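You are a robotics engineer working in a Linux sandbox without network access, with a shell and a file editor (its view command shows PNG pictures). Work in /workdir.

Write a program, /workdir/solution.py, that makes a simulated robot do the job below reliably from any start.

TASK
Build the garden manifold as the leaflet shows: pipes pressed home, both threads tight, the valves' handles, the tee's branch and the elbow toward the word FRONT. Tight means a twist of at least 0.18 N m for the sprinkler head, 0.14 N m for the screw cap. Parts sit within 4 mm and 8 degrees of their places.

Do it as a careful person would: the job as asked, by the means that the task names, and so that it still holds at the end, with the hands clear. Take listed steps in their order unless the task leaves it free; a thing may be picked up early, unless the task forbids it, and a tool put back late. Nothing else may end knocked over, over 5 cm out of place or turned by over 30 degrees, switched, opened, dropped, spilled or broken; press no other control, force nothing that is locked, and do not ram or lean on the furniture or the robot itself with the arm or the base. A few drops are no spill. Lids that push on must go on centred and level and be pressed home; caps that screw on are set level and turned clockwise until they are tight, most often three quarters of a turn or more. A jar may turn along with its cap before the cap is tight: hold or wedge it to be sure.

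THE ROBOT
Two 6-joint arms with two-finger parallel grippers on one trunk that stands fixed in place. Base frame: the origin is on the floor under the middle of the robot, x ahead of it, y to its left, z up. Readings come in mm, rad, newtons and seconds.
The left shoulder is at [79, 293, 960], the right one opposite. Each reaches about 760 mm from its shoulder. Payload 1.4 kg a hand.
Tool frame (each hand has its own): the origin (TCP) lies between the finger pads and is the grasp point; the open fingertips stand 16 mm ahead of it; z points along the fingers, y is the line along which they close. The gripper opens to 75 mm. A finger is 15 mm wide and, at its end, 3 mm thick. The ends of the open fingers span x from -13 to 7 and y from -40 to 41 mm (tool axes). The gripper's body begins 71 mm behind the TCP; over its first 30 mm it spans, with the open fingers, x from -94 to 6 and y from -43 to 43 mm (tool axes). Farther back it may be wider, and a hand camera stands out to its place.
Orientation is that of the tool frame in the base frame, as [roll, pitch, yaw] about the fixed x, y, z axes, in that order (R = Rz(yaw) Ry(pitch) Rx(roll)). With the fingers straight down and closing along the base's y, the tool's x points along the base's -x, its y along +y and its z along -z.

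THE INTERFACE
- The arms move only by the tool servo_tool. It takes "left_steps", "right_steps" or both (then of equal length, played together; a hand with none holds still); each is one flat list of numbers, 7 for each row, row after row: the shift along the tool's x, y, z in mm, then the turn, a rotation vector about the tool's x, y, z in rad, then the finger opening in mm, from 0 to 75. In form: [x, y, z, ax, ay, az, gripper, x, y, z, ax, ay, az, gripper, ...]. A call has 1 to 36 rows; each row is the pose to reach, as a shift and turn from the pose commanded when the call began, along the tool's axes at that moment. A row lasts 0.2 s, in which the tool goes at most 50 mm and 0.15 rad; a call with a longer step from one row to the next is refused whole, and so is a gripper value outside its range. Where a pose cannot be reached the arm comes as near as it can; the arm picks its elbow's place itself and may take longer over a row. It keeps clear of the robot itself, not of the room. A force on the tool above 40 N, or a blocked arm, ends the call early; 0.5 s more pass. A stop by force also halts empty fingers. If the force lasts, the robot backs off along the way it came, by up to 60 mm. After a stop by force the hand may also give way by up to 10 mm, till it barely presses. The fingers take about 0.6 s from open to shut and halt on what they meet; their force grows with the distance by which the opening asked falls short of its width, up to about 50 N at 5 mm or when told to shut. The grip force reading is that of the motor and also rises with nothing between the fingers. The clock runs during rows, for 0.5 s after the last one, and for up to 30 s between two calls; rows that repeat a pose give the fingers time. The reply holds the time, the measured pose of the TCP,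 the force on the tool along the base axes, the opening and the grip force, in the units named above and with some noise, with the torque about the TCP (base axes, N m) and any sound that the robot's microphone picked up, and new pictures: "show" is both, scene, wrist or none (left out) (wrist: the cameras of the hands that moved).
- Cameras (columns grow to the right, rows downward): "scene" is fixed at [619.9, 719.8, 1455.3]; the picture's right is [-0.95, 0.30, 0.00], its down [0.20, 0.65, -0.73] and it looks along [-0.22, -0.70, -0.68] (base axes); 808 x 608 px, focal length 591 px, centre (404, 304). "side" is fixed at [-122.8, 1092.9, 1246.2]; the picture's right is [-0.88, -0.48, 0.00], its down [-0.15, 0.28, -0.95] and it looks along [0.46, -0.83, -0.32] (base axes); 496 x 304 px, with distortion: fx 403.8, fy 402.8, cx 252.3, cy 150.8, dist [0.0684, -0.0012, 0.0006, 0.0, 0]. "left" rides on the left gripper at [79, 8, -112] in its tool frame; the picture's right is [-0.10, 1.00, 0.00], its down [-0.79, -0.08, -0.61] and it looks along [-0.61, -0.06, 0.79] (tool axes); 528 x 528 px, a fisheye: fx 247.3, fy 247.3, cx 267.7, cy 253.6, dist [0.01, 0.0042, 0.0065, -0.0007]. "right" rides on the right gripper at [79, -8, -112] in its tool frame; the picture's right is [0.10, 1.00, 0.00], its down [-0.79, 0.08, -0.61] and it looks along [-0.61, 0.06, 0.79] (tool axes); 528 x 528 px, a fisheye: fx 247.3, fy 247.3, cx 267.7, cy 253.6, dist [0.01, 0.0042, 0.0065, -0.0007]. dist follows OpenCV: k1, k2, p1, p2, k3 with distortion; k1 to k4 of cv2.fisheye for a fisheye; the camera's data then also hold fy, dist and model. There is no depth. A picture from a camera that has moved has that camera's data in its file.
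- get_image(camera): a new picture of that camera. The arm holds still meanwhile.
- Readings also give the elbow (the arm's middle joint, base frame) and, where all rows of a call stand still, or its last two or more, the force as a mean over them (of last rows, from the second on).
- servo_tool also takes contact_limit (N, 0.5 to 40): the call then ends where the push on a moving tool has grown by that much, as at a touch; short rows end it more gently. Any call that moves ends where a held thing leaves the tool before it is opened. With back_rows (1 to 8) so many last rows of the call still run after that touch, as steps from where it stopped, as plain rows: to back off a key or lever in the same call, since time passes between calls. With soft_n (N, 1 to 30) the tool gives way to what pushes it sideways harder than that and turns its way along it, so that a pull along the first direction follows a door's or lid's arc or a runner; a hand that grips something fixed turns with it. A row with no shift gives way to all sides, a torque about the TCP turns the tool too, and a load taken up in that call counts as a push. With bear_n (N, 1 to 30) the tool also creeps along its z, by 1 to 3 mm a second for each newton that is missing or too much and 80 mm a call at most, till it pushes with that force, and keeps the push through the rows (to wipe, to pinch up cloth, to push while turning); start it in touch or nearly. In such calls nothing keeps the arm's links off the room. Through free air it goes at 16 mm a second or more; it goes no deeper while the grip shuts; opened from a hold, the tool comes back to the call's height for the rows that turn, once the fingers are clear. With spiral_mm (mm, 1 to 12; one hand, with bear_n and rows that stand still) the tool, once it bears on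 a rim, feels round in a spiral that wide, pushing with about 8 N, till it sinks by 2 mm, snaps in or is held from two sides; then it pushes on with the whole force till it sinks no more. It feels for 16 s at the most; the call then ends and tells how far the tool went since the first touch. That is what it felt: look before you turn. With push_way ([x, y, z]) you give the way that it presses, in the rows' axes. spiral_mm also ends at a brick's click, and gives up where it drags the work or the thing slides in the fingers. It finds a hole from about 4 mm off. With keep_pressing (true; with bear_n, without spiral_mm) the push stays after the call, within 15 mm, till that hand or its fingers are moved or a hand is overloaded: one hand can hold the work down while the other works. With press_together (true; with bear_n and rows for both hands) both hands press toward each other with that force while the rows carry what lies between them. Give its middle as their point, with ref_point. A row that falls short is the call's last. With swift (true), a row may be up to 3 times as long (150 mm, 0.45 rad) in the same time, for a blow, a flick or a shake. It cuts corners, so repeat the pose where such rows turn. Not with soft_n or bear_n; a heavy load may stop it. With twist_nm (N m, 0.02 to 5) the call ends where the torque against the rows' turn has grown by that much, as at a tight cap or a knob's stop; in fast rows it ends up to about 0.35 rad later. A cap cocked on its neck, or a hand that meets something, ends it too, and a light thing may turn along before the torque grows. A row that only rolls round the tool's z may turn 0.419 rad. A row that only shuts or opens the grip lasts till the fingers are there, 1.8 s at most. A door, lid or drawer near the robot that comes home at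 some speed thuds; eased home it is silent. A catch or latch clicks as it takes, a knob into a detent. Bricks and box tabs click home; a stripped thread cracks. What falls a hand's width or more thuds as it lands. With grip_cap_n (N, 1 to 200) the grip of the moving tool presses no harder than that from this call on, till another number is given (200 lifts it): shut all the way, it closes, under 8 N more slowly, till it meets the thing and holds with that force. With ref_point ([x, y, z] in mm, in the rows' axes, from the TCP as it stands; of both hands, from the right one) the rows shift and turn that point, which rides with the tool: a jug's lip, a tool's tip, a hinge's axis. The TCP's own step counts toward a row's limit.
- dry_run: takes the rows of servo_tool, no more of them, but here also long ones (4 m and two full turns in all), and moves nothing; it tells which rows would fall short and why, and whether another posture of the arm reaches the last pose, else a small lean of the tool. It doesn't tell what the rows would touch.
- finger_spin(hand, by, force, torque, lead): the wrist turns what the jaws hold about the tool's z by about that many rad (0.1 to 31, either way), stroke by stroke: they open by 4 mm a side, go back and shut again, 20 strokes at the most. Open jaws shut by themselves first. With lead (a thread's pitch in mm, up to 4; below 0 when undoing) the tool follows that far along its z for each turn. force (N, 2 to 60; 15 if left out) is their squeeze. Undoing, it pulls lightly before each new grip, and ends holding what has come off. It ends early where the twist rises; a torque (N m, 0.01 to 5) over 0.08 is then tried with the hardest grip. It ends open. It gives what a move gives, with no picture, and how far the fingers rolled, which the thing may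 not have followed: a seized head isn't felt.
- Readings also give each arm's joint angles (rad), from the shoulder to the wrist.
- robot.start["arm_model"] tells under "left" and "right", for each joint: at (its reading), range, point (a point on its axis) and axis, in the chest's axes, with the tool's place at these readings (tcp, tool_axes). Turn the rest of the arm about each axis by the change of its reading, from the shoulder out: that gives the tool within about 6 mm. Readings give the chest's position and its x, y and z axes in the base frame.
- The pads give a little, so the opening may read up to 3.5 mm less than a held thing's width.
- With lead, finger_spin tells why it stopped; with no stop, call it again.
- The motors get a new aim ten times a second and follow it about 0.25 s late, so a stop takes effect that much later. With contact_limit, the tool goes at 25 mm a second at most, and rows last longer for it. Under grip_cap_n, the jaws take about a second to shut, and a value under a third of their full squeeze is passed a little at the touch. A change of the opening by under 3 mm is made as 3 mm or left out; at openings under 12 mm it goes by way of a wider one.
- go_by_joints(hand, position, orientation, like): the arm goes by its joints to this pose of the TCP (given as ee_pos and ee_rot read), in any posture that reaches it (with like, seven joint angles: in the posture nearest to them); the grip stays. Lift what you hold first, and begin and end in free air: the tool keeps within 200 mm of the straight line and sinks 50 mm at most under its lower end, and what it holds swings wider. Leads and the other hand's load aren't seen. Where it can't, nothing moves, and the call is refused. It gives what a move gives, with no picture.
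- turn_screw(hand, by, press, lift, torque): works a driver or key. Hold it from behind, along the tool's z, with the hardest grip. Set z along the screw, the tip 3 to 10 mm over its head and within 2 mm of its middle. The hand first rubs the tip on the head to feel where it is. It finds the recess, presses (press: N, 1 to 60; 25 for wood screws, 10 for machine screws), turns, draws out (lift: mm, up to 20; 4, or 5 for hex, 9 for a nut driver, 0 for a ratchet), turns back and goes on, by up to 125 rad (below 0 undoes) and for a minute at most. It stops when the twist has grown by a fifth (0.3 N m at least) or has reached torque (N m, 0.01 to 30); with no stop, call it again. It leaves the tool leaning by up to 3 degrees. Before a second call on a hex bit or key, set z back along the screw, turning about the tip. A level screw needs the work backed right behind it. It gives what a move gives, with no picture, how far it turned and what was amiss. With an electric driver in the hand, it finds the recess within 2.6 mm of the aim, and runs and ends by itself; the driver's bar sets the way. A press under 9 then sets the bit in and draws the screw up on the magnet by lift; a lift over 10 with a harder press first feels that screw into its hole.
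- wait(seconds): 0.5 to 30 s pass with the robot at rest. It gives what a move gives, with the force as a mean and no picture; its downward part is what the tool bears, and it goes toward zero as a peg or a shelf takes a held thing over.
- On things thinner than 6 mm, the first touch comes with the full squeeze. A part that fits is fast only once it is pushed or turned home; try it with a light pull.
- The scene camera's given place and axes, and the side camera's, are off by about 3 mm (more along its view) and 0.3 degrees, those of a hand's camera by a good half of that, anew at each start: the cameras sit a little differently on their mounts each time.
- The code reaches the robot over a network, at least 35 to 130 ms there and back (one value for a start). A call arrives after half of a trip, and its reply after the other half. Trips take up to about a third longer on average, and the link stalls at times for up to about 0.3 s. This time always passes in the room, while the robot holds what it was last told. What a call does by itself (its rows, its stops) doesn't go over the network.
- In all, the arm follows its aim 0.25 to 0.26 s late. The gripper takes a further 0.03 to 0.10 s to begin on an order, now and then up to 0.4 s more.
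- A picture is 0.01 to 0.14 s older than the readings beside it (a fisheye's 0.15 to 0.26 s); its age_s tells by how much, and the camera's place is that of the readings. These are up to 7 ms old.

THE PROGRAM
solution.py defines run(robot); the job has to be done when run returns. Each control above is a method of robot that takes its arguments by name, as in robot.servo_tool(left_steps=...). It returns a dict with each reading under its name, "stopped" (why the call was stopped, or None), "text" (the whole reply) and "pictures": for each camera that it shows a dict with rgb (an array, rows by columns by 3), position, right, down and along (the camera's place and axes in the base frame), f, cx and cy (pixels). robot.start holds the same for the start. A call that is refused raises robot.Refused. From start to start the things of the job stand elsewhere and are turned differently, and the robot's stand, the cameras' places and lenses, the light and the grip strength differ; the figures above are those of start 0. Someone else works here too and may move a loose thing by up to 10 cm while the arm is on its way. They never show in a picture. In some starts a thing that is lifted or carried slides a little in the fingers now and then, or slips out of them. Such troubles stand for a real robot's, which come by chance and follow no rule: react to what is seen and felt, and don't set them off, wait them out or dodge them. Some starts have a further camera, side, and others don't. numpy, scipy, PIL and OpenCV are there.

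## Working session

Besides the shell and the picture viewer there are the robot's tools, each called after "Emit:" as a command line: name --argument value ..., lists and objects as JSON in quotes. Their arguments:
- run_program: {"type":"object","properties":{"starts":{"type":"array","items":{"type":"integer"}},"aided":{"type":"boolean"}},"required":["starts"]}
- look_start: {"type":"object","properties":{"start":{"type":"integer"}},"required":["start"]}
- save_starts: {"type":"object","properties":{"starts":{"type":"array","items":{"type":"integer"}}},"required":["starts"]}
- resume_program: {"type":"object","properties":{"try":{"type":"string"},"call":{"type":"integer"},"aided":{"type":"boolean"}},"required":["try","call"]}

Start 0 reads:
clock: 0.0
left_ee_pos: [356.5, 172.1, 949.2]
left_ee_rot: [3.136, 0.007, 3.142]
left_wrist_force: [-0.5, -0.8, -0.2]
left_wrist_torque: [-0.03, -0.01, -0.01]
left_finger_gap: 75.0
left_grasp_force: 0.1
left_joint angles: [0.363, 0.353, 0.0, 1.529, 1.255, 1.58, 0.363]
left_elbow: [164.0, 260.0, 1207.8]
right_ee_pos: [268.3, -454.9, 1018.5]
right_ee_rot: [-3.126, 0.0, 3.138]
right_wrist_force: [0.4, -0.7, 0.0]
right_wrist_torque: [0.0, -0.02, 0.0]
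right_finger_gap: 75.0
right_grasp_force: 0.0
right_joint angles: [-0.543, 0.094, 0.0, 1.574, 1.466, 1.585, -0.539]
right_elbow: [97.9, -322.9, 1223.1]
chest position: [-0.0, -0.1, 959.8]
chest axes: [[1.0, -0.0002, 0.0], [0.0002, 1.0, 0.0], [0.0, 0.0, 1.0]]
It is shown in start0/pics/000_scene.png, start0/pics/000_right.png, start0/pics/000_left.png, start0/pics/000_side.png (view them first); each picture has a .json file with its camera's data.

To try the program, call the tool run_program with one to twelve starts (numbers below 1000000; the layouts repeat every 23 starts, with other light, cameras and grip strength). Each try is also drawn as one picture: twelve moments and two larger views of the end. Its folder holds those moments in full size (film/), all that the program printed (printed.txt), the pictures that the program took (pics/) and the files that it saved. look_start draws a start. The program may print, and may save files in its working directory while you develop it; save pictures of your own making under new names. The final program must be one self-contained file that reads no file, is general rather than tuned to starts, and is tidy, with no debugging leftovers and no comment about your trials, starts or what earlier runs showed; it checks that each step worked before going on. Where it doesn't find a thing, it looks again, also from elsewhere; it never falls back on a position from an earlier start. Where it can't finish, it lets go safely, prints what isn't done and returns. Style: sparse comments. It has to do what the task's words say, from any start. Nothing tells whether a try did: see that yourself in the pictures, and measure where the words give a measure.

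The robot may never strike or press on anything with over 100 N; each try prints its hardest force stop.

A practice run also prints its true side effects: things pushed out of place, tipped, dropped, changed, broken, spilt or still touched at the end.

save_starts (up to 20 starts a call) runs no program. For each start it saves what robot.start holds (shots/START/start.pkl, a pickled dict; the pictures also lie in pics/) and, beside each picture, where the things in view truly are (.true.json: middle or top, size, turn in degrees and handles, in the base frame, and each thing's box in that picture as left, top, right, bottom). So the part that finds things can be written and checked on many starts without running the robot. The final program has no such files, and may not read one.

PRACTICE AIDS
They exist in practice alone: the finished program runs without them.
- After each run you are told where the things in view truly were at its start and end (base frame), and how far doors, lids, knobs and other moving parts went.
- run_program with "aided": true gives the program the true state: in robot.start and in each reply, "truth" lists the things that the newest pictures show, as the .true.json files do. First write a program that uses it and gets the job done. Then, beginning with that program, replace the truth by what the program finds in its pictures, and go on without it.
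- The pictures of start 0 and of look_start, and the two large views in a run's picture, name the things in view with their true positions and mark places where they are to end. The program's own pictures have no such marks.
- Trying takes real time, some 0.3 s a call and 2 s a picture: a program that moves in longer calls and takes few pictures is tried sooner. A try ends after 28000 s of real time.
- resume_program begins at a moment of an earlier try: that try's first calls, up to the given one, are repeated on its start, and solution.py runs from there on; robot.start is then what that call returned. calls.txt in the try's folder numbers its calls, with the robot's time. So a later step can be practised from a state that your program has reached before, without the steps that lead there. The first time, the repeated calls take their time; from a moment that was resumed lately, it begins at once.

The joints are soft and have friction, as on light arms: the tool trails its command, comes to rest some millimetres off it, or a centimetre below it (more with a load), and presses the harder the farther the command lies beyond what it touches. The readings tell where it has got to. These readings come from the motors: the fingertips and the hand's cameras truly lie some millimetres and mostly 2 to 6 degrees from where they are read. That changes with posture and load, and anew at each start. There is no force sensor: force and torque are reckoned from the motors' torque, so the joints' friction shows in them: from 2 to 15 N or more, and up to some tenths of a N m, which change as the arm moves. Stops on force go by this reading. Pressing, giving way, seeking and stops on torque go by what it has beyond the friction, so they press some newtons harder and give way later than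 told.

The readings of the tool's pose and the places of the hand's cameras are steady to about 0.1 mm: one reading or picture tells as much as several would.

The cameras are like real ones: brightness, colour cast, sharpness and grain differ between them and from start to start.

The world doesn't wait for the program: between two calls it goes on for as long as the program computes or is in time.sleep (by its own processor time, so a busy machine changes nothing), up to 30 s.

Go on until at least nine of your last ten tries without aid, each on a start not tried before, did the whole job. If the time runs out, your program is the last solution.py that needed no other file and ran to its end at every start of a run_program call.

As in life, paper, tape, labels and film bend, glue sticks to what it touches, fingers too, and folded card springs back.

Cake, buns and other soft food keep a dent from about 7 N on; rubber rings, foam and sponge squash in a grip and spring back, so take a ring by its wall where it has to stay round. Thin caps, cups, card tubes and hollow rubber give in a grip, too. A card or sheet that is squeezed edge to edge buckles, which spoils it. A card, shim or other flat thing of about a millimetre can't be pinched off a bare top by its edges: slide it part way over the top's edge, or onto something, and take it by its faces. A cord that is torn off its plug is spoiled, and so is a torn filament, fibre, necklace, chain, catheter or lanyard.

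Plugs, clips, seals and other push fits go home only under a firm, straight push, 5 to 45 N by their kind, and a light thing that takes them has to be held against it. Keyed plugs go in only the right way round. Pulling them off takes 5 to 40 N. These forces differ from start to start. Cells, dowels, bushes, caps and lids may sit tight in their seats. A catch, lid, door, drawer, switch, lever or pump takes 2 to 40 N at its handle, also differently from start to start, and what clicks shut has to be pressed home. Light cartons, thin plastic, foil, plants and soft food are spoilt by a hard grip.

```bash
cd /workdir; ls -laR . | head -50; for f in start0/pics/*.json; do echo $f; cat $f; echo; done; nproc; free -g; python3 -c "import cv2, scipy, numpy, PIL; print(cv2.__version__, scipy.__version__, numpy.__version__, PIL.__version__)"; python3 --version; pip list 2>/dev/null
```

```text
.:
total 16
drwxr-xr-x  4 agent agent 4096 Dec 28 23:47 .
drwxr-xr-x 22 root  root  4096 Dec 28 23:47 ..
drwxr-xr-x  2 agent agent 4096 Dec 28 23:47 pics
drwxr-xr-x  3 agent agent 4096 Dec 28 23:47 start0

./pics:
total 8
drwxr-xr-x 2 agent agent 4096 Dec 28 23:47 .
drwxr-xr-x 4 agent agent 4096 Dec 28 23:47 ..

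./start0:
total 12
drwxr-xr-x 3 agent agent 4096 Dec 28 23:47 .
drwxr-xr-x 4 agent agent 4096 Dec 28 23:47 ..
drwxr-xr-x 2 agent agent 4096 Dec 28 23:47 pics

./start0/pics:
total 1736
drwxr-xr-x 2 agent agent   4096 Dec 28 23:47 .
drwxr-xr-x 3 agent agent   4096 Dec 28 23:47 ..
-rw-r--r-- 1 agent agent    270 Jan  1  1970 000_left.json
-rw-r--r-- 1 agent agent 405423 Jan  1  1970 000_left.png
-rw-r--r-- 1 agent agent    270 Jan  1  1970 000_right.json
-rw-r--r-- 1 agent agent 439256 Jan  1  1970 000_right.png
-rw-r--r-- 1 agent agent    196 Jan  1  1970 000_scene.json
-rw-r--r-- 1 agent agent 642150 Jan  1  1970 000_scene.png
-rw-r--r-- 1 agent agent    274 Jan  1  1970 000_side.json
-rw-r--r-- 1 agent agent 260065 Jan  1  1970 000_side.png
start0/pics/000_left.json
{"position": [276.9, 178.4, 1061.2], "right": [0.0976, 0.9952, 0.0073], "down": [0.7818, -0.0813, 0.6183], "along": [0.6158, -0.0546, -0.786], "f": 247.3, "cx": 267.7, "cy": 253.6, "fy": 247.3, "dist": [0.01, 0.0042, 0.0065, -0.0007], "model": "fisheye", "age_s": 0.198}
start0/pics/000_right.json
{"position": [190.1, -460.0, 1131.7], "right": [-0.0934, 0.9955, -0.015], "down": [0.7865, 0.0829, 0.612], "along": [0.6105, 0.0454, -0.7908], "f": 247.3, "cx": 267.7, "cy": 253.6, "fy": 247.3, "dist": [0.01, 0.0042, 0.0065, -0.0007], "model": "fisheye", "age_s": 0.158}
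start0/pics/000_scene.json
{"position": [619.9, 719.8, 1455.3], "right": [-0.9547, 0.2975, 0.0], "down": [0.2027, 0.6503, -0.7321], "along": [-0.2178, -0.6989, -0.6812], "f": 591.0, "cx": 404.0, "cy": 304.0, "age_s": 0.112}
start0/pics/000_side.json
{"position": [-122.8, 1092.9, 1246.2], "right": [-0.8757, -0.4829, 0.0], "down": [-0.1543, 0.2798, -0.9476], "along": [0.4576, -0.8298, -0.3195], "f": 403.8, "cx": 252.3, "cy": 150.8, "fy": 402.8, "dist": [0.0684, -0.0012, 0.0006, 0.0, 0], "model": "radial", "age_s": 0.111}
2
               total        used        free      shared  buff/cache   available
Mem:               3           0           3           0           0           3
Swap:              0           0           0
4.12.0 1.16.1 2.3.5 12.3.0
Python 3.13.15
```

View /workdir/start0/pics/000_scene.png

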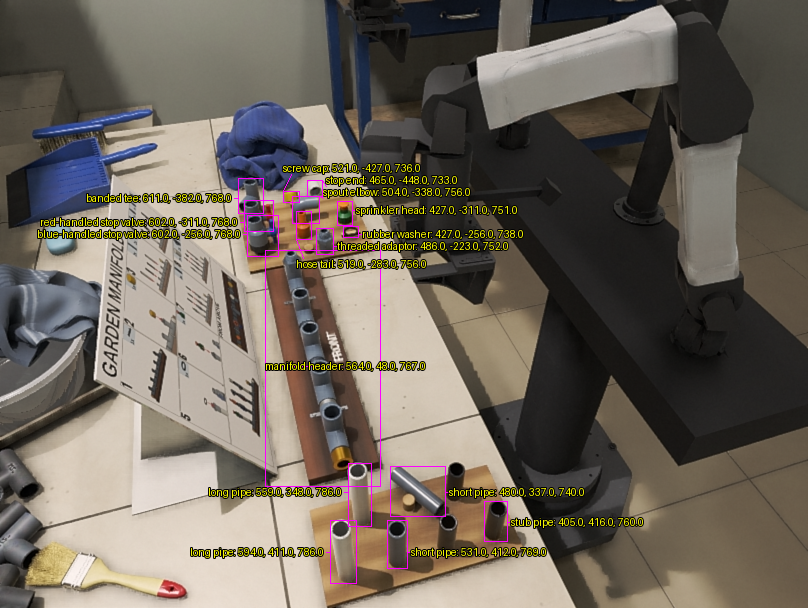

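View /workdir/start0/pics/000_right.png

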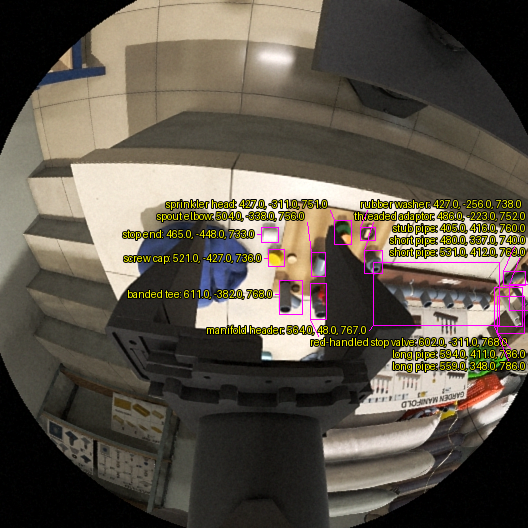

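View /workdir/start0/pics/000_left.png

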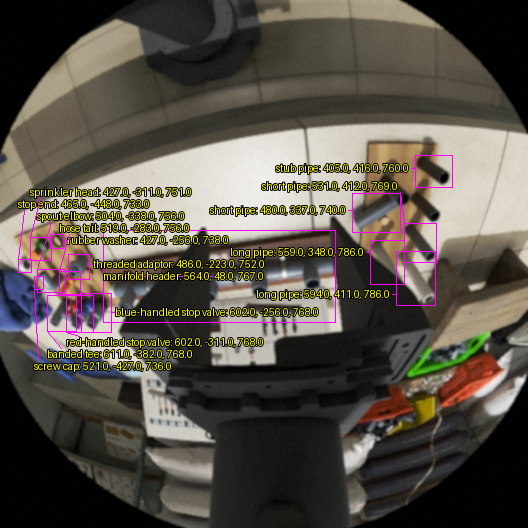

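View /workdir/start0/pics/000_side.png

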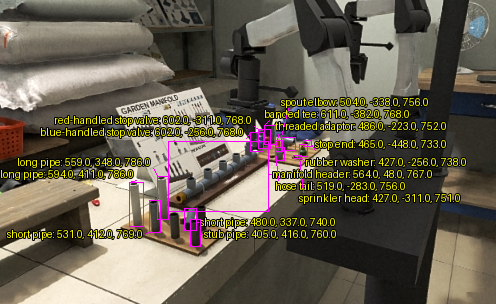

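Emit:
save_starts --starts '[0,1,2,3,4,5,6,7,8,9,10,11,12,13,14,15,16,17,18,19]'

```text
shots/0: start.pkl, pics/000_scene.true.json, pics/000_right.true.json, pics/000_left.true.json, pics/000_side.true.json
shots/1: start.pkl, pics/000_scene.true.json, pics/000_right.true.json, pics/000_left.true.json, pics/000_side.true.json
shots/2: start.pkl, pics/000_scene.true.json, pics/000_right.true.json, pics/000_left.true.json, pics/000_side.true.json
shots/3: start.pkl, pics/000_scene.true.json, pics/000_right.true.json, pics/000_left.true.json, pics/000_side.true.json
shots/4: start.pkl, pics/000_scene.true.json, pics/000_right.true.json, pics/000_left.true.json, pics/000_side.true.json
shots/5: start.pkl, pics/000_scene.true.json, pics/000_right.true.json, pics/000_left.true.json, pics/000_side.true.json
shots/6: start.pkl, pics/000_scene.true.json, pics/000_right.true.json, pics/000_left.true.json, pics/000_side.true.json
shots/7: start.pkl, pics/000_scene.true.json, pics/000_right.true.json, pics/000_left.true.json, pics/000_side.true.json
shots/8: start.pkl, pics/000_scene.true.json, pics/000_right.true.json, pics/000_left.true.json, pics/000_side.true.json
shots/9: start.pkl, pics/000_scene.true.json, pics/000_right.true.json, pics/000_left.true.json, pics/000_side.true.json
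shots/10: start.pkl, pics/000_scene.true.json, pics/000_right.true.json, pics/000_left.true.json, pics/000_side.true.json
shots/11: start.pkl, pics/000_scene.true.json, pics/000_right.true.json, pics/000_left.true.json, pics/000_side.true.json
shots/12: start.pkl, pics/000_scene.true.json, pics/000_right.true.json, pics/000_left.true.json, pics/000_side.true.json
shots/13: start.pkl, pics/000_scene.true.json, pics/000_right.true.json, pics/000_left.true.json, pics/000_side.true.json
shots/14: start.pkl, pics/000_scene.true.json, pics/000_right.true.json, pics/000_left.true.json, pics/000_side.true.json
shots/15: start.pkl, pics/000_scene.true.json, pics/000_right.true.json, pics/000_left.true.json, pics/000_side.true.json
shots/16: start.pkl, pics/000_scene.true.json, pics/000_right.true.json, pics/000_left.true.json, pics/000_side.true.json
shots/17: start.pkl, pics/000_scene.true.json, pics/000_right.true.json, pics/000_left.true.json, pics/000_side.true.json
shots/18: start.pkl, pics/000_scene.true.json, pics/000_right.true.json, pics/000_left.true.json, pics/000_side.true.json
shots/19: start.pkl, pics/000_scene.true.json, pics/000_right.true.json, pics/000_left.true.json, pics/000_side.true.json
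```

Emit:
save_starts --starts '[20,21,22,23,24,25,26,27,28,29,30,31,32,33,34,35,36,37,38,39]'

```text
shots/20: start.pkl, pics/000_scene.true.json, pics/000_right.true.json, pics/000_left.true.json, pics/000_side.true.json
shots/21: start.pkl, pics/000_scene.true.json, pics/000_right.true.json, pics/000_left.true.json, pics/000_side.true.json
shots/22: start.pkl, pics/000_scene.true.json, pics/000_right.true.json, pics/000_left.true.json, pics/000_side.true.json
shots/23: start.pkl, pics/000_scene.true.json, pics/000_right.true.json, pics/000_left.true.json, pics/000_side.true.json
shots/24: start.pkl, pics/000_scene.true.json, pics/000_right.true.json, pics/000_left.true.json, pics/000_side.true.json
shots/25: start.pkl, pics/000_scene.true.json, pics/000_right.true.json, pics/000_left.true.json, pics/000_side.true.json
shots/26: start.pkl, pics/000_scene.true.json, pics/000_right.true.json, pics/000_left.true.json, pics/000_side.true.json
shots/27: start.pkl, pics/000_scene.true.json, pics/000_right.true.json, pics/000_left.true.json, pics/000_side.true.json
shots/28: start.pkl, pics/000_scene.true.json, pics/000_right.true.json, pics/000_left.true.json, pics/000_side.true.json
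shots/29: start.pkl, pics/000_scene.true.json, pics/000_right.true.json, pics/000_left.true.json, pics/000_side.true.json
shots/30: start.pkl, pics/000_scene.true.json, pics/000_right.true.json, pics/000_left.true.json, pics/000_side.true.json
shots/31: start.pkl, pics/000_scene.true.json, pics/000_right.true.json, pics/000_left.true.json, pics/000_side.true.json
shots/32: start.pkl, pics/000_scene.true.json, pics/000_right.true.json, pics/000_left.true.json, pics/000_side.true.json
shots/33: start.pkl, pics/000_scene.true.json, pics/000_right.true.json, pics/000_left.true.json, pics/000_side.true.json
shots/34: start.pkl, pics/000_scene.true.json, pics/000_right.true.json, pics/000_left.true.json, pics/000_side.true.json
shots/35: start.pkl, pics/000_scene.true.json, pics/000_right.true.json, pics/000_left.true.json, pics/000_side.true.json
shots/36: start.pkl, pics/000_scene.true.json, pics/000_right.true.json, pics/000_left.true.json, pics/000_side.true.json
shots/37: start.pkl, pics/000_scene.true.json, pics/000_right.true.json, pics/000_left.true.json, pics/000_side.true.json
shots/38: start.pkl, pics/000_scene.true.json, pics/000_right.true.json, pics/000_left.true.json, pics/000_side.true.json
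shots/39: start.pkl, pics/000_scene.true.json, pics/000_right.true.json, pics/000_left.true.json, pics/000_side.true.json
```

```bash
cd /workdir; ls shots/0 shots/0/pics; cat shots/0/pics/000_scene.true.json; python3 -c "
import pickle
d=pickle.load(open('shots/0/start.pkl','rb'))
for k,v in d.items():
    if k=='pictures':
        for c,p in v.items(): print(c,{a:(b if a!='rgb' else b.shape) for a,b in p.items()})
    else: print(k,':',v)
"
```

```text
shots/0:
pics
start.pkl

shots/0/pics:
000_left.json
000_left.png
000_left.true.json
000_right.json
000_right.png
000_right.true.json
000_scene.json
000_scene.png
000_scene.true.json
000_side.json
000_side.png
000_side.true.json
{"time_s": 0.0, "things": [{"name": "manifold header", "centre": [564.0, 48.0, 767.0], "size": [460.0, 100.0, 94.0], "yaw": -90.0, "tilt": 0, "foot_top_z": [720.0, 813.0], "box": [265, 250, 380, 486]}, {"name": "threaded adaptor", "centre": [486.0, -223.0, 752.0], "size": [31.0, 36.0, 46.0], "yaw": -66.0, "tilt": 0, "foot_top_z": [729.0, 775.0], "box": [316, 228, 333, 254]}, {"name": "rubber washer", "centre": [427.0, -256.0, 738.0], "size": [31.0, 31.0, 3.0], "yaw": -90.0, "tilt": 0, "foot_top_z": [737.0, 740.0], "box": [343, 226, 358, 237]}, {"name": "blue-handled stop valve", "centre": [602.0, -256.0, 768.0], "size": [40.0, 56.0, 78.0], "yaw": -90.0, "tilt": 0, "foot_top_z": [729.0, 807.0], "box": [247, 215, 278, 256]}, {"name": "red-handled stop valve", "centre": [602.0, -311.0, 768.0], "size": [40.0, 56.0, 78.0], "yaw": -90.0, "tilt": 0, "foot_top_z": [729.0, 807.0], "box": [244, 200, 273, 231]}, {"name": "banded tee", "centre": [611.0, -382.0, 768.0], "size": [27.0, 54.0, 78.0], "yaw": 145.0, "tilt": 0, "foot_top_z": [729.0, 807.0], "box": [238, 178, 263, 213]}, {"name": "hose tail", "centre":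 [519.0, -283.0, 756.0], "size": [27.0, 27.0, 55.0], "yaw": -90.0, "tilt": 0, "foot_top_z": [729.0, 784.0], "box": [296, 211, 311, 239]}, {"name": "spout elbow", "centre": [504.0, -338.0, 756.0], "size": [27.0, 54.0, 54.0], "yaw": -90.0, "tilt": 4, "foot_top_z": [727.0, 784.0], "box": [292, 196, 319, 223]}, {"name": "stop end", "centre": [465.0, -448.0, 733.0], "size": [27.0, 27.0, 30.0], "yaw": 1.0, "tilt": 89, "foot_top_z": [715.0, 752.0], "box": [307, 180, 322, 196]}, {"name": "long pipe", "centre": [594.0, 411.0, 786.0], "size": [22.0, 22.0, 115.0], "yaw": -92.0, "tilt": 0, "foot_top_z": [729.0, 844.0], "box": [330, 520, 356, 583]}, {"name": "short pipe", "centre": [531.0, 412.0, 769.0], "size": [22.0, 22.0, 80.0], "yaw": -92.0, "tilt": 0, "foot_top_z": [729.0, 809.0], "box": [387, 520, 407, 568]}, {"name": "short pipe", "centre": [480.0, 337.0, 740.0], "size": [22.0, 22.0, 80.0], "yaw": 29.0, "tilt": 90, "foot_top_z": [727.0, 753.0], "box": [390, 466, 445, 516]}, {"name": "long pipe", "centre": [559.0, 348.0, 786.0], "size": [22.0, 22.0, 115.0], "yaw": -92.0, "tilt": 0, "foot_top_z": [729.0, 844.0], "box": [348, 463, 371, 526]}, {"name": "sprinkler head", "centre": [427.0, -311.0, 751.0], "size": [32.0, 32.0, 45.0], "yaw": -90.0, "tilt": 0, "foot_top_z": [729.0, 774.0], "box": [337, 201, 352, 225]}, {"name": "screw cap", "centre": [521.0, -427.0, 736.0], "size": [32.0, 32.0, 19.0], "yaw": 167.0, "tilt": 29, "foot_top_z": [718.0, 754.0], "box": [283, 191, 299, 202]}, {"name": "stub pipe", "centre": [405.0, 416.0, 760.0], "size": [22.0, 22.0, 62.0], "yaw": -92.0, "tilt": 0, "foot_top_z": [729.0, 791.0], "box": [484, 501, 507, 541]}]}stopped : None
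text : clock: 0.0
left_ee_pos: [356.5, 172.1, 949.2]
left_ee_rot: [3.136, 0.007, 3.142]
left_wrist_force: [-0.5, -0.8, -0.2]
left_wrist_torque: [-0.03, -0.01, -0.01]
left_finger_gap: 75.0
left_grasp_force: 0.1
left_joint angles: [0.363, 0.353, 0.0, 1.529, 1.255, 1.58, 0.363]
left_elbow: [164.0, 260.0, 1207.8]
right_ee_pos: [268.3, -454.9, 1018.5]
right_ee_rot: [-3.126, 0.0, 3.138]
right_wrist_force: [0.4, -0.7, 0.0]
right_wrist_torque: [0.0, -0.02, 0.0]
right_finger_gap: 75.0
right_grasp_force: 0.0
right_joint angles: [-0.543, 0.094, 0.0, 1.574, 1.466, 1.585, -0.539]
right_elbow: [97.9, -322.9, 1223.1]
chest position: [-0.0, -0.1, 959.8]
chest axes: [[1.0, -0.0002, 0.0], [0.0002, 1.0, 0.0], [0.0, 0.0, 1.0]]
clock : 0.0
left_ee_pos : [356.5, 172.1, 949.2]
left_ee_rot : [3.136, 0.007, 3.142]
left_wrist_force : [-0.5, -0.8, -0.2]
left_wrist_torque : [-0.03, -0.01, -0.01]
left_finger_gap : 75.0
left_grasp_force : 0.1
left_joint angles : [0.363, 0.353, 0.0, 1.529, 1.255, 1.58, 0.363]
left_elbow : [164.0, 260.0, 1207.8]
right_ee_pos : [268.3, -454.9, 1018.5]
right_ee_rot : [-3.126, 0.0, 3.138]
right_wrist_force : [0.4, -0.7, 0.0]
right_wrist_torque : [0.0, -0.02, 0.0]
right_finger_gap : 75.0
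right_grasp_force : 0.0
right_joint angles : [-0.543, 0.094, 0.0, 1.574, 1.466, 1.585, -0.539]
right_elbow : [97.9, -322.9, 1223.1]
chest position : [-0.0, -0.1, 959.8]
chest axes : [[1.0, -0.0002, 0.0], [0.0002, 1.0, 0.0], [0.0, 0.0, 1.0]]
scene {'position': array([ 619.9,  719.8, 1455.3]), 'right': array([-0.9547,  0.2975,  0.    ]), 'down': array([ 0.2027,  0.6503, -0.7321]), 'along': array([-0.2178, -0.6989, -0.6812]), 'f': 591.0, 'cx': 404.0, 'cy': 304.0, 'age_s': 0.112, 'rgb': (608, 808, 3)}
right {'position': array([ 190.1, -460. , 1131.7]), 'right': array([-0.0934,  0.9955, -0.015 ]), 'down': array([0.7865, 0.0829, 0.612 ]), 'along': array([ 0.6105,  0.0454, -0.7908]), 'f': 247.3, 'cx': 267.7, 'cy': 253.6, 'fy': 247.3, 'dist': array([ 0.01  ,  0.0042,  0.0065, -0.0007]), 'model': 'fisheye', 'age_s': 0.158, 'rgb': (528, 528, 3)}
left {'position': array([ 276.9,  178.4, 1061.2]), 'right': array([0.0976, 0.9952, 0.0073]), 'down': array([ 0.7818, -0.0813,  0.6183]), 'along': array([ 0.6158, -0.0546, -0.786 ]), 'f': 247.3, 'cx': 267.7, 'cy': 253.6, 'fy': 247.3, 'dist': array([ 0.01  ,  0.0042,  0.0065, -0.0007]), 'model': 'fisheye', 'age_s': 0.198, 'rgb': (528, 528, 3)}
side {'position': array([-122.8, 1092.9, 1246.2]), 'right': array([-0.8757, -0.4829,  0.    ]), 'down': array([-0.1543,  0.2798, -0.9476]), 'along': array([ 0.4576, -0.8298, -0.3195]), 'f': 403.8, 'cx': 252.3, 'cy': 150.8, 'fy': 402.8, 'dist': array([ 0.0684, -0.0012,  0.0006,  0.    ,  0.    ]), 'model': 'radial', 'age_s': 0.111, 'rgb': (304, 496, 3)}
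arm_model : {'left': {'at': [0.3632, 0.35273, 0.0, 1.52926, 1.25524, 1.57882, 0.36268], 'range': [[-2.58309, 3.01942], [-1.53589, 2.05949], [0.0, 0.0], [0.03491, 3.05433], [-1.53589, 1.53589], [0.03491, 3.10669], [-2.05949, 2.05949]], 'point': [[60.0, 300.0, -40.9], [78.7, 292.9, 0.0], [78.7, 292.9, 0.0], [164.0, 260.5, 247.7], [399.1, 171.1, 229.8], [436.4, 157.0, 156.0], [399.7, 171.2, 120.5]], 'axis': [[0.0, 0.0, -1.0], [0.3553, 0.9348, 0.0], [0.0, 0.0, 0.0], [0.3553, 0.9348, 0.0], [0.3553, 0.9348, 0.0], [0.9348, -0.3553, 0.0042], [-0.0068, -0.0059, 1.0]], 'slides': [False, False, False, False, False, False, False], 'tcp': [356.6, 172.0, -10.8], 'tool_axes': [[-1.0, 0.0005, -0.0068], [0.0005, 1.0, 0.0059], [0.0068, 0.0059, -1.0]]}, 'right': {'at': [-0.54332, 0.0939, 0.0, 1.57411, 1.4659, 1.58458, -0.53931], 'range': [[-2.58309, 3.01942], [-1.53589, 2.05949], [0.0, 0.0], [0.03491, 3.05433], [-1.53589, 1.53589], [0.03491, 3.10669], [-2.05949, 2.05949]], 'point': [[60.0, -300.0, -40.9], [77.1, -310.3, 0.0], [77.1, -310.3, 0.0], [98.3, -323.1, 262.8], [312.0, -452.2, 298.8], [346.3, -472.9, 225.1], [312.5, -453.1, 189.5]], 'axis': [[0.0, 0.0, 1.0], [0.517, 0.856, 0.0], [0.0, 0.0, 0.0], [0.517, 0.856, 0.0], [0.517, 0.856, 0.0], [-0.856, 0.517, -0.0078], [-0.0005, -0.0158, -0.9999]], 'slides': [False, False, False, False, False, False, False], 'tcp': [268.4, -454.9, 58.5], 'tool_axes': [[-1.0, 0.004, 0.0004], [0.004, 0.9999, -0.0158], [-0.0005, -0.0158, -0.9999]]}}
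```

```bash
cd /workdir; mkdir -p v; cat > sheet.py <<'E'
import sys, cv2, numpy as np
def sheet(files, out, cols=3, scale=1.0, labels=None):
    ims=[cv2.imread(f) if isinstance(f,str) else f for f in files]
    h=max(i.shape[0] for i in ims); w=max(i.shape[1] for i in ims)
    rows=(len(ims)+cols-1)//cols
    S=np.zeros((rows*h,cols*w,3),np.uint8)
    for k,i in enumerate(ims):
        i=i.copy()
        if labels: cv2.putText(i,str(labels[k]),(5,22),0,0.7,(0,255,255),2)
        S[k//cols*h:k//cols*h+i.shape[0],k%cols*w:k%cols*w+i.shape[1]]=i
    if scale!=1: S=cv2.resize(S,None,fx=scale,fy=scale,interpolation=cv2.INTER_AREA if scale<1 else cv2.INTER_CUBIC)
    cv2.imwrite(out,S)
E
python3 -c "
from sheet import *
for a in range(0,24,6):
    sheet([f'shots/{i}/pics/000_scene.png' for i in range(a,a+6)],f'v/s{a}.png',3,0.8,list(range(a,a+6)))
"
python3 - <<'E'
import json
for s in range(24):
    T={}
    t=json.load(open(f'/workdir/shots/{s}/pics/000_scene.true.json'))['things']
    print('---',s)
    print('; '.join(f"{x['name']} {[int(c) for c in x['centre']]} y{int(x['yaw'])} t{x['tilt']}" for x in t))
E
```

```text
--- 0
manifold header [564, 48, 767] y-90 t0; threaded adaptor [486, -223, 752] y-66 t0; rubber washer [427, -256, 738] y-90 t0; blue-handled stop valve [602, -256, 768] y-90 t0; red-handled stop valve [602, -311, 768] y-90 t0; banded tee [611, -382, 768] y145 t0; hose tail [519, -283, 756] y-90 t0; spout elbow [504, -338, 756] y-90 t4; stop end [465, -448, 733] y1 t89; long pipe [594, 411, 786] y-92 t0; short pipe [531, 412, 769] y-92 t0; short pipe [480, 337, 740] y29 t90; long pipe [559, 348, 786] y-92 t0; sprinkler head [427, -311, 751] y-90 t0; screw cap [521, -427, 736] y167 t29; stub pipe [405, 416, 760] y-92 t0
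--- 1
manifold header [497, 64, 767] y-96 t0; threaded adaptor [377, -206, 752] y-116 t0; rubber washer [377, -256, 738] y-90 t0; blue-handled stop valve [552, -256, 768] y-90 t0; red-handled stop valve [552, -311, 768] y-90 t0; banded tee [548, -366, 768] y-90 t0; hose tail [469, -283, 756] y-90 t0; spout elbow [454, -338, 756] y-90 t4; stop end [534, -418, 744] y80 t0; long pipe [559, 412, 786] y-90 t0; short pipe [481, 397, 740] y45 t90; short pipe [463, 348, 769] y-90 t0; long pipe [526, 348, 786] y-90 t0; sprinkler head [375, -335, 744] y-155 t101; screw cap [379, -390, 738] y-27 t0; stub pipe [370, 412, 760] y-90 t0
--- 2
manifold header [464, -95, 767] y-92 t0; threaded adaptor [355, -353, 752] y-12 t0; rubber washer [327, -406, 738] y-90 t0; blue-handled stop valve [502, -406, 768] y-90 t0; red-handled stop valve [502, -461, 768] y-90 t0; banded tee [498, -516, 768] y-90 t0; hose tail [446, -445, 756] y11 t0; spout elbow [404, -488, 756] y-90 t4; stop end [490, -594, 733] y3 t90; long pipe [499, 261, 786] y-89 t0; short pipe [436, 260, 769] y-89 t0; short pipe [405, 195, 769] y-89 t0; long pipe [468, 197, 786] y-89 t0; sprinkler head [342, -458, 744] y-95 t101; screw cap [296, -507, 738] y-38 t0; stub pipe [310, 257, 760] y-89 t0
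--- 3
manifold header [516, 11, 767] y-93 t0; threaded adaptor [362, -138, 738] y-157 t112; rubber washer [377, -306, 738] y-90 t0; blue-handled stop valve [552, -306, 768] y-90 t0; red-handled stop valve [552, -361, 768] y-90 t0; banded tee [548, -416, 768] y-90 t0; hose tail [422, -343, 756] y11 t0; spout elbow [489, -381, 755] y-58 t15; stop end [442, -467, 744] y8 t0; long pipe [567, 379, 786] y-84 t0; short pipe [494, 357, 740] y63 t90; short pipe [478, 305, 769] y-84 t0; long pipe [541, 312, 786] y-84 t0; sprinkler head [377, -361, 751] y-90 t0; screw cap [342, -413, 738] y78 t0; stub pipe [379, 360, 760] y-84 t0
--- 4
manifold header [533, 53, 767] y-91 t0; threaded adaptor [420, -157, 743] y-44 t0; rubber washer [427, -256, 738] y-90 t0; blue-handled stop valve [602, -256, 768] y-90 t0; red-handled stop valve [602, -311, 768] y-90 t0; banded tee [598, -366, 768] y-90 t0; hose tail [478, -236, 756] y126 t0; spout elbow [504, -338, 756] y-90 t4; stop end [379, -444, 733] y150 t90; long pipe [611, 418, 786] y-90 t0; short pipe [548, 418, 769] y-90 t0; short pipe [515, 355, 769] y-90 t0; long pipe [578, 354, 786] y-90 t0; sprinkler head [427, -311, 751] y-90 t0; screw cap [438, -380, 738] y-179 t0; stub pipe [422, 419, 760] y-90 t0
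--- 5
manifold header [410, -53, 767] y110 t0; threaded adaptor [419, -328, 752] y-90 t0; rubber washer [327, -356, 738] y-90 t0; blue-handled stop valve [521, -343, 768] y-67 t0; red-handled stop valve [502, -411, 768] y-90 t0; banded tee [498, -466, 768] y-90 t0; hose tail [419, -383, 756] y-90 t0; spout elbow [404, -438, 756] y-90 t4; stop end [360, -513, 744] y-134 t0; long pipe [529, 327, 786] y-81 t0; short pipe [466, 316, 769] y-81 t0; short pipe [458, 224, 740] y80 t90; long pipe [507, 258, 786] y-81 t0; sprinkler head [327, -411, 751] y-90 t0; screw cap [437, -526, 737] y-29 t35; stub pipe [342, 296, 760] y-81 t0
--- 6
manifold header [418, -44, 767] y-86 t0; threaded adaptor [306, -155, 736] y93 t90; rubber washer [327, -356, 738] y-90 t0; blue-handled stop valve [502, -356, 768] y-90 t0; red-handled stop valve [502, -411, 768] y-90 t0; banded tee [498, -466, 768] y-90 t0; hose tail [393, -392, 756] y-98 t0; spout elbow [404, -438, 756] y-90 t4; stop end [343, -492, 744] y128 t0; long pipe [495, 313, 786] y-89 t0; short pipe [432, 312, 769] y-89 t0; short pipe [399, 248, 769] y-89 t0; long pipe [462, 249, 786] y-89 t0; sprinkler head [351, -403, 744] y-5 t101; screw cap [496, -527, 736] y-88 t29; stub pipe [306, 310, 760] y-89 t0
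--- 7
manifold header [441, 121, 767] y-90 t0; threaded adaptor [314, -100, 743] y-88 t0; rubber washer [327, -205, 738] y-90 t0; blue-handled stop valve [502, -206, 768] y-90 t0; red-handled stop valve [502, -260, 768] y-90 t0; banded tee [498, -316, 768] y-90 t0; hose tail [419, -233, 756] y-90 t0; spout elbow [404, -288, 756] y-90 t4; stop end [495, -386, 733] y-176 t90; long pipe [521, 472, 786] y-91 t0; short pipe [458, 473, 769] y-91 t0; short pipe [423, 410, 769] y-91 t0; long pipe [486, 408, 786] y-91 t0; sprinkler head [327, -260, 751] y-90 t0; screw cap [328, -332, 738] y-45 t0; stub pipe [336, 440, 740] y-53 t90
--- 8
manifold header [509, 115, 767] y-95 t0; threaded adaptor [378, -100, 743] y-50 t0; rubber washer [377, -206, 738] y-90 t0; blue-handled stop valve [552, -206, 768] y-90 t0; red-handled stop valve [552, -261, 768] y-90 t0; banded tee [548, -316, 768] y-90 t0; hose tail [469, -233, 756] y-90 t0; spout elbow [454, -288, 756] y-90 t4; stop end [365, -319, 744] y167 t0; long pipe [544, 460, 786] y-90 t0; short pipe [481, 460, 769] y-90 t0; short pipe [448, 396, 769] y-90 t0; long pipe [511, 396, 786] y-90 t0; sprinkler head [377, -261, 751] y-90 t0; screw cap [404, -377, 736] y-150 t31; stub pipe [355, 459, 760] y-90 t0
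--- 9
manifold header [499, -37, 767] y-93 t0; threaded adaptor [438, -327, 752] y-46 t0; rubber washer [377, -356, 738] y-90 t0; blue-handled stop valve [552, -356, 768] y-90 t0; red-handled stop valve [552, -411, 768] y-90 t0; banded tee [548, -466, 768] y-90 t0; hose tail [469, -383, 756] y-90 t0; spout elbow [454, -438, 756] y-90 t4; stop end [325, -291, 734] y-124 t90; long pipe [559, 312, 786] y-90 t0; short pipe [496, 312, 769] y-90 t0; short pipe [463, 248, 769] y-90 t0; long pipe [526, 248, 786] y-90 t0; sprinkler head [377, -411, 751] y-90 t0; screw cap [391, -492, 738] y29 t0; stub pipe [370, 312, 760] y-90 t0
--- 10
manifold header [520, -40, 767] y-90 t0; threaded adaptor [400, -286, 743] y148 t0; rubber washer [377, -356, 738] y-90 t0; blue-handled stop valve [552, -356, 768] y-90 t0; red-handled stop valve [552, -411, 768] y-90 t0; banded tee [548, -466, 768] y-90 t0; hose tail [453, -362, 756] y-31 t0; spout elbow [454, -438, 756] y-90 t4; stop end [546, -512, 744] y58 t0; long pipe [571, 314, 786] y-90 t0; short pipe [508, 314, 769] y-90 t0; short pipe [502, 237, 740] y150 t90; long pipe [537, 250, 786] y-90 t0; sprinkler head [377, -411, 751] y-90 t0; screw cap [378, -513, 738] y149 t0; stub pipe [382, 314, 760] y-90 t0
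--- 11
manifold header [573, 5, 767] y-88 t0; threaded adaptor [473, -206, 743] y11 t0; rubber washer [427, -306, 738] y-90 t0; blue-handled stop valve [602, -306, 768] y-90 t0; red-handled stop valve [602, -361, 768] y-90 t0; banded tee [598, -416, 768] y-90 t0; hose tail [519, -333, 756] y-90 t0; spout elbow [504, -388, 756] y-90 t4; stop end [519, -443, 744] y-90 t0; long pipe [614, 362, 786] y-94 t0; short pipe [551, 367, 769] y-94 t0; short pipe [534, 300, 740] y99 t90; long pipe [577, 301, 786] y-94 t0; sprinkler head [435, -375, 744] y15 t101; screw cap [460, -451, 738] y-130 t0; stub pipe [425, 375, 760] y-94 t0
--- 12
manifold header [450, -44, 767] y-97 t0; threaded adaptor [419, -328, 752] y-90 t0; rubber washer [327, -356, 738] y-90 t0; blue-handled stop valve [502, -356, 768] y-90 t0; red-handled stop valve [502, -411, 768] y-90 t0; banded tee [498, -466, 768] y-90 t0; hose tail [419, -383, 756] y-90 t0; spout elbow [404, -438, 756] y-90 t4; stop end [486, -576, 735] y155 t180; long pipe [523, 327, 786] y-88 t0; short pipe [472, 299, 740] y-69 t90; short pipe [429, 260, 769] y-88 t0; long pipe [491, 262, 786] y-88 t0; sprinkler head [327, -411, 751] y-90 t0; screw cap [327, -466, 738] y-90 t0; stub pipe [334, 322, 760] y-88 t0
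--- 13
manifold header [530, 102, 767] y-90 t0; threaded adaptor [423, -98, 743] y105 t0; rubber washer [377, -206, 738] y-90 t0; blue-handled stop valve [552, -206, 768] y-90 t0; red-handled stop valve [552, -261, 768] y-90 t0; banded tee [548, -316, 768] y-90 t0; hose tail [469, -233, 756] y-90 t0; spout elbow [454, -288, 756] y-90 t4; stop end [359, -307, 744] y17 t0; long pipe [558, 473, 786] y-84 t0; short pipe [495, 466, 769] y-84 t0; short pipe [469, 399, 769] y-84 t0; long pipe [532, 406, 786] y-84 t0; sprinkler head [377, -261, 751] y-90 t0; screw cap [423, -380, 735] y-80 t24; stub pipe [370, 453, 760] y-84 t0
--- 14
manifold header [520, -40, 767] y-90 t0; threaded adaptor [414, -252, 743] y-154 t0; rubber washer [377, -356, 738] y-90 t0; blue-handled stop valve [552, -356, 768] y-90 t0; red-handled stop valve [552, -411, 768] y-90 t0; banded tee [548, -466, 768] y-90 t0; hose tail [491, -366, 756] y-20 t0; spout elbow [454, -438, 756] y-90 t4; stop end [430, -484, 744] y-94 t0; long pipe [541, 325, 786] y-84 t0; short pipe [478, 318, 769] y-84 t0; short pipe [451, 251, 769] y-84 t0; long pipe [514, 258, 786] y-84 t0; sprinkler head [377, -411, 751] y-90 t0; screw cap [365, -504, 738] y60 t0; stub pipe [352, 306, 760] y-84 t0
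--- 15
manifold header [381, 65, 767] y113 t0; threaded adaptor [390, -208, 752] y7 t0; rubber washer [327, -256, 738] y-90 t0; blue-handled stop valve [502, -256, 768] y-90 t0; red-handled stop valve [502, -311, 768] y-90 t0; banded tee [498, -366, 768] y-90 t0; hose tail [419, -283, 756] y-90 t0; spout elbow [404, -338, 756] y-90 t4; stop end [409, -415, 744] y96 t0; long pipe [512, 423, 786] y-86 t0; short pipe [468, 411, 740] y41 t90; short pipe [421, 353, 769] y-86 t0; long pipe [484, 357, 786] y-86 t0; sprinkler head [327, -311, 751] y-90 t0; screw cap [327, -366, 738] y-90 t0; stub pipe [324, 410, 760] y-86 t0
--- 16
manifold header [570, 10, 767] y-90 t0; threaded adaptor [460, -191, 743] y162 t0; rubber washer [427, -306, 738] y-90 t0; blue-handled stop valve [602, -306, 768] y-90 t0; red-handled stop valve [602, -361, 768] y-90 t0; banded tee [598, -416, 768] y-90 t0; hose tail [519, -333, 756] y-90 t0; spout elbow [493, -421, 742] y113 t90; stop end [567, -461, 744] y81 t0; long pipe [590, 375, 786] y-87 t0; short pipe [512, 389, 740] y-36 t90; short pipe [498, 306, 769] y-87 t0; long pipe [561, 309, 786] y-87 t0; sprinkler head [427, -361, 751] y-90 t0; screw cap [417, -465, 738] y69 t0; stub pipe [402, 365, 760] y-87 t0
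--- 17
manifold header [418, -41, 767] y-84 t0; threaded adaptor [501, -313, 752] y-92 t0; rubber washer [331, -351, 738] y-94 t0; blue-handled stop valve [506, -362, 768] y-94 t0; red-handled stop valve [502, -417, 768] y-94 t0; banded tee [495, -471, 768] y-94 t0; hose tail [421, -384, 756] y-94 t0; spout elbow [403, -438, 756] y-94 t4; stop end [490, -516, 744] y-106 t0; long pipe [524, 328, 786] y-89 t0; short pipe [461, 327, 769] y-89 t0; short pipe [429, 263, 769] y-89 t0; long pipe [492, 264, 786] y-89 t0; sprinkler head [328, -405, 751] y-94 t0; screw cap [281, -453, 736] y154 t30; stub pipe [335, 325, 760] y-89 t0
--- 18
manifold header [540, 16, 767] y-90 t0; threaded adaptor [489, -259, 752] y-42 t0; rubber washer [427, -306, 738] y-90 t0; blue-handled stop valve [602, -306, 768] y-90 t0; red-handled stop valve [602, -361, 768] y-90 t0; banded tee [598, -416, 768] y-90 t0; hose tail [519, -333, 756] y-90 t0; spout elbow [504, -388, 756] y-90 t4; stop end [466, -431, 744] y-163 t0; long pipe [609, 362, 786] y-90 t0; short pipe [546, 362, 769] y-90 t0; short pipe [513, 298, 769] y-90 t0; long pipe [576, 298, 786] y-90 t0; sprinkler head [427, -361, 751] y-90 t0; screw cap [383, -448, 736] y-142 t31; stub pipe [401, 353, 740] y-158 t90
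--- 19
manifold header [451, -87, 767] y-84 t0; threaded adaptor [419, -378, 752] y-90 t0; rubber washer [327, -406, 738] y-90 t0; blue-handled stop valve [502, -406, 768] y-90 t0; red-handled stop valve [502, -461, 768] y-90 t0; banded tee [498, -516, 768] y-90 t0; hose tail [419, -433, 756] y-90 t0; spout elbow [404, -488, 756] y-90 t4; stop end [360, -590, 733] y-2 t89; long pipe [509, 262, 786] y-90 t0; short pipe [446, 262, 769] y-90 t0; short pipe [413, 198, 769] y-90 t0; long pipe [476, 198, 786] y-90 t0; sprinkler head [327, -461, 751] y-90 t0; screw cap [501, -581, 735] y-138 t23; stub pipe [320, 262, 760] y-90 t0
--- 20
manifold header [497, 10, 767] y-88 t0; threaded adaptor [358, -252, 752] y-14 t0; rubber washer [377, -306, 738] y-90 t0; blue-handled stop valve [552, -306, 768] y-90 t0; red-handled stop valve [552, -361, 768] y-90 t0; banded tee [548, -416, 768] y-90 t0; hose tail [439, -299, 756] y66 t0; spout elbow [454, -388, 756] y-90 t4; stop end [469, -443, 744] y-90 t0; long pipe [561, 356, 786] y-92 t0; short pipe [498, 357, 769] y-92 t0; short pipe [463, 294, 769] y-92 t0; long pipe [526, 292, 786] y-92 t0; sprinkler head [396, -370, 744] y-3 t101; screw cap [354, -450, 738] y118 t0; stub pipe [372, 361, 760] y-92 t0
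--- 21
manifold header [449, -43, 767] y-84 t0; threaded adaptor [396, -320, 752] y89 t0; rubber washer [327, -356, 738] y-90 t0; blue-handled stop valve [502, -356, 768] y-90 t0; red-handled stop valve [502, -411, 768] y-90 t0; banded tee [498, -466, 768] y-90 t0; hose tail [419, -383, 756] y-90 t0; spout elbow [404, -438, 756] y-90 t4; stop end [394, -551, 733] y-179 t90; long pipe [509, 329, 786] y-84 t0; short pipe [446, 323, 769] y-84 t0; short pipe [403, 269, 740] y-64 t90; long pipe [482, 262, 786] y-84 t0; sprinkler head [327, -411, 751] y-90 t0; screw cap [300, -462, 738] y95 t0; stub pipe [320, 311, 760] y-84 t0
--- 22
manifold header [506, 5, 767] y-84 t0; threaded adaptor [354, -201, 743] y5 t0; rubber washer [377, -306, 738] y-90 t0; blue-handled stop valve [552, -306, 768] y-90 t0; red-handled stop valve [552, -361, 768] y-90 t0; banded tee [556, -427, 768] y139 t0; hose tail [469, -333, 756] y-90 t0; spout elbow [454, -388, 756] y-90 t4; stop end [469, -443, 744] y-90 t0; long pipe [561, 356, 786] y-97 t0; short pipe [499, 364, 769] y-97 t0; short pipe [458, 305, 769] y-97 t0; long pipe [521, 297, 786] y-97 t0; sprinkler head [377, -361, 751] y-90 t0; screw cap [414, -481, 735] y91 t22; stub pipe [374, 379, 760] y-97 t0
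--- 23
manifold header [564, 48, 767] y-90 t0; threaded adaptor [486, -223, 752] y-66 t0; rubber washer [427, -256, 738] y-90 t0; blue-handled stop valve [602, -256, 768] y-90 t0; red-handled stop valve [602, -311, 768] y-90 t0; banded tee [611, -382, 768] y145 t0; hose tail [519, -283, 756] y-90 t0; spout elbow [504, -338, 756] y-90 t4; stop end [465, -448, 733] y1 t89; long pipe [594, 411, 786] y-92 t0; short pipe [531, 412, 769] y-92 t0; short pipe [480, 337, 740] y29 t90; long pipe [559, 348, 786] y-92 t0; sprinkler head [427, -311, 751] y-90 t0; screw cap [521, -427, 736] y167 t29; stub pipe [405, 416, 760] y-92 t0
```

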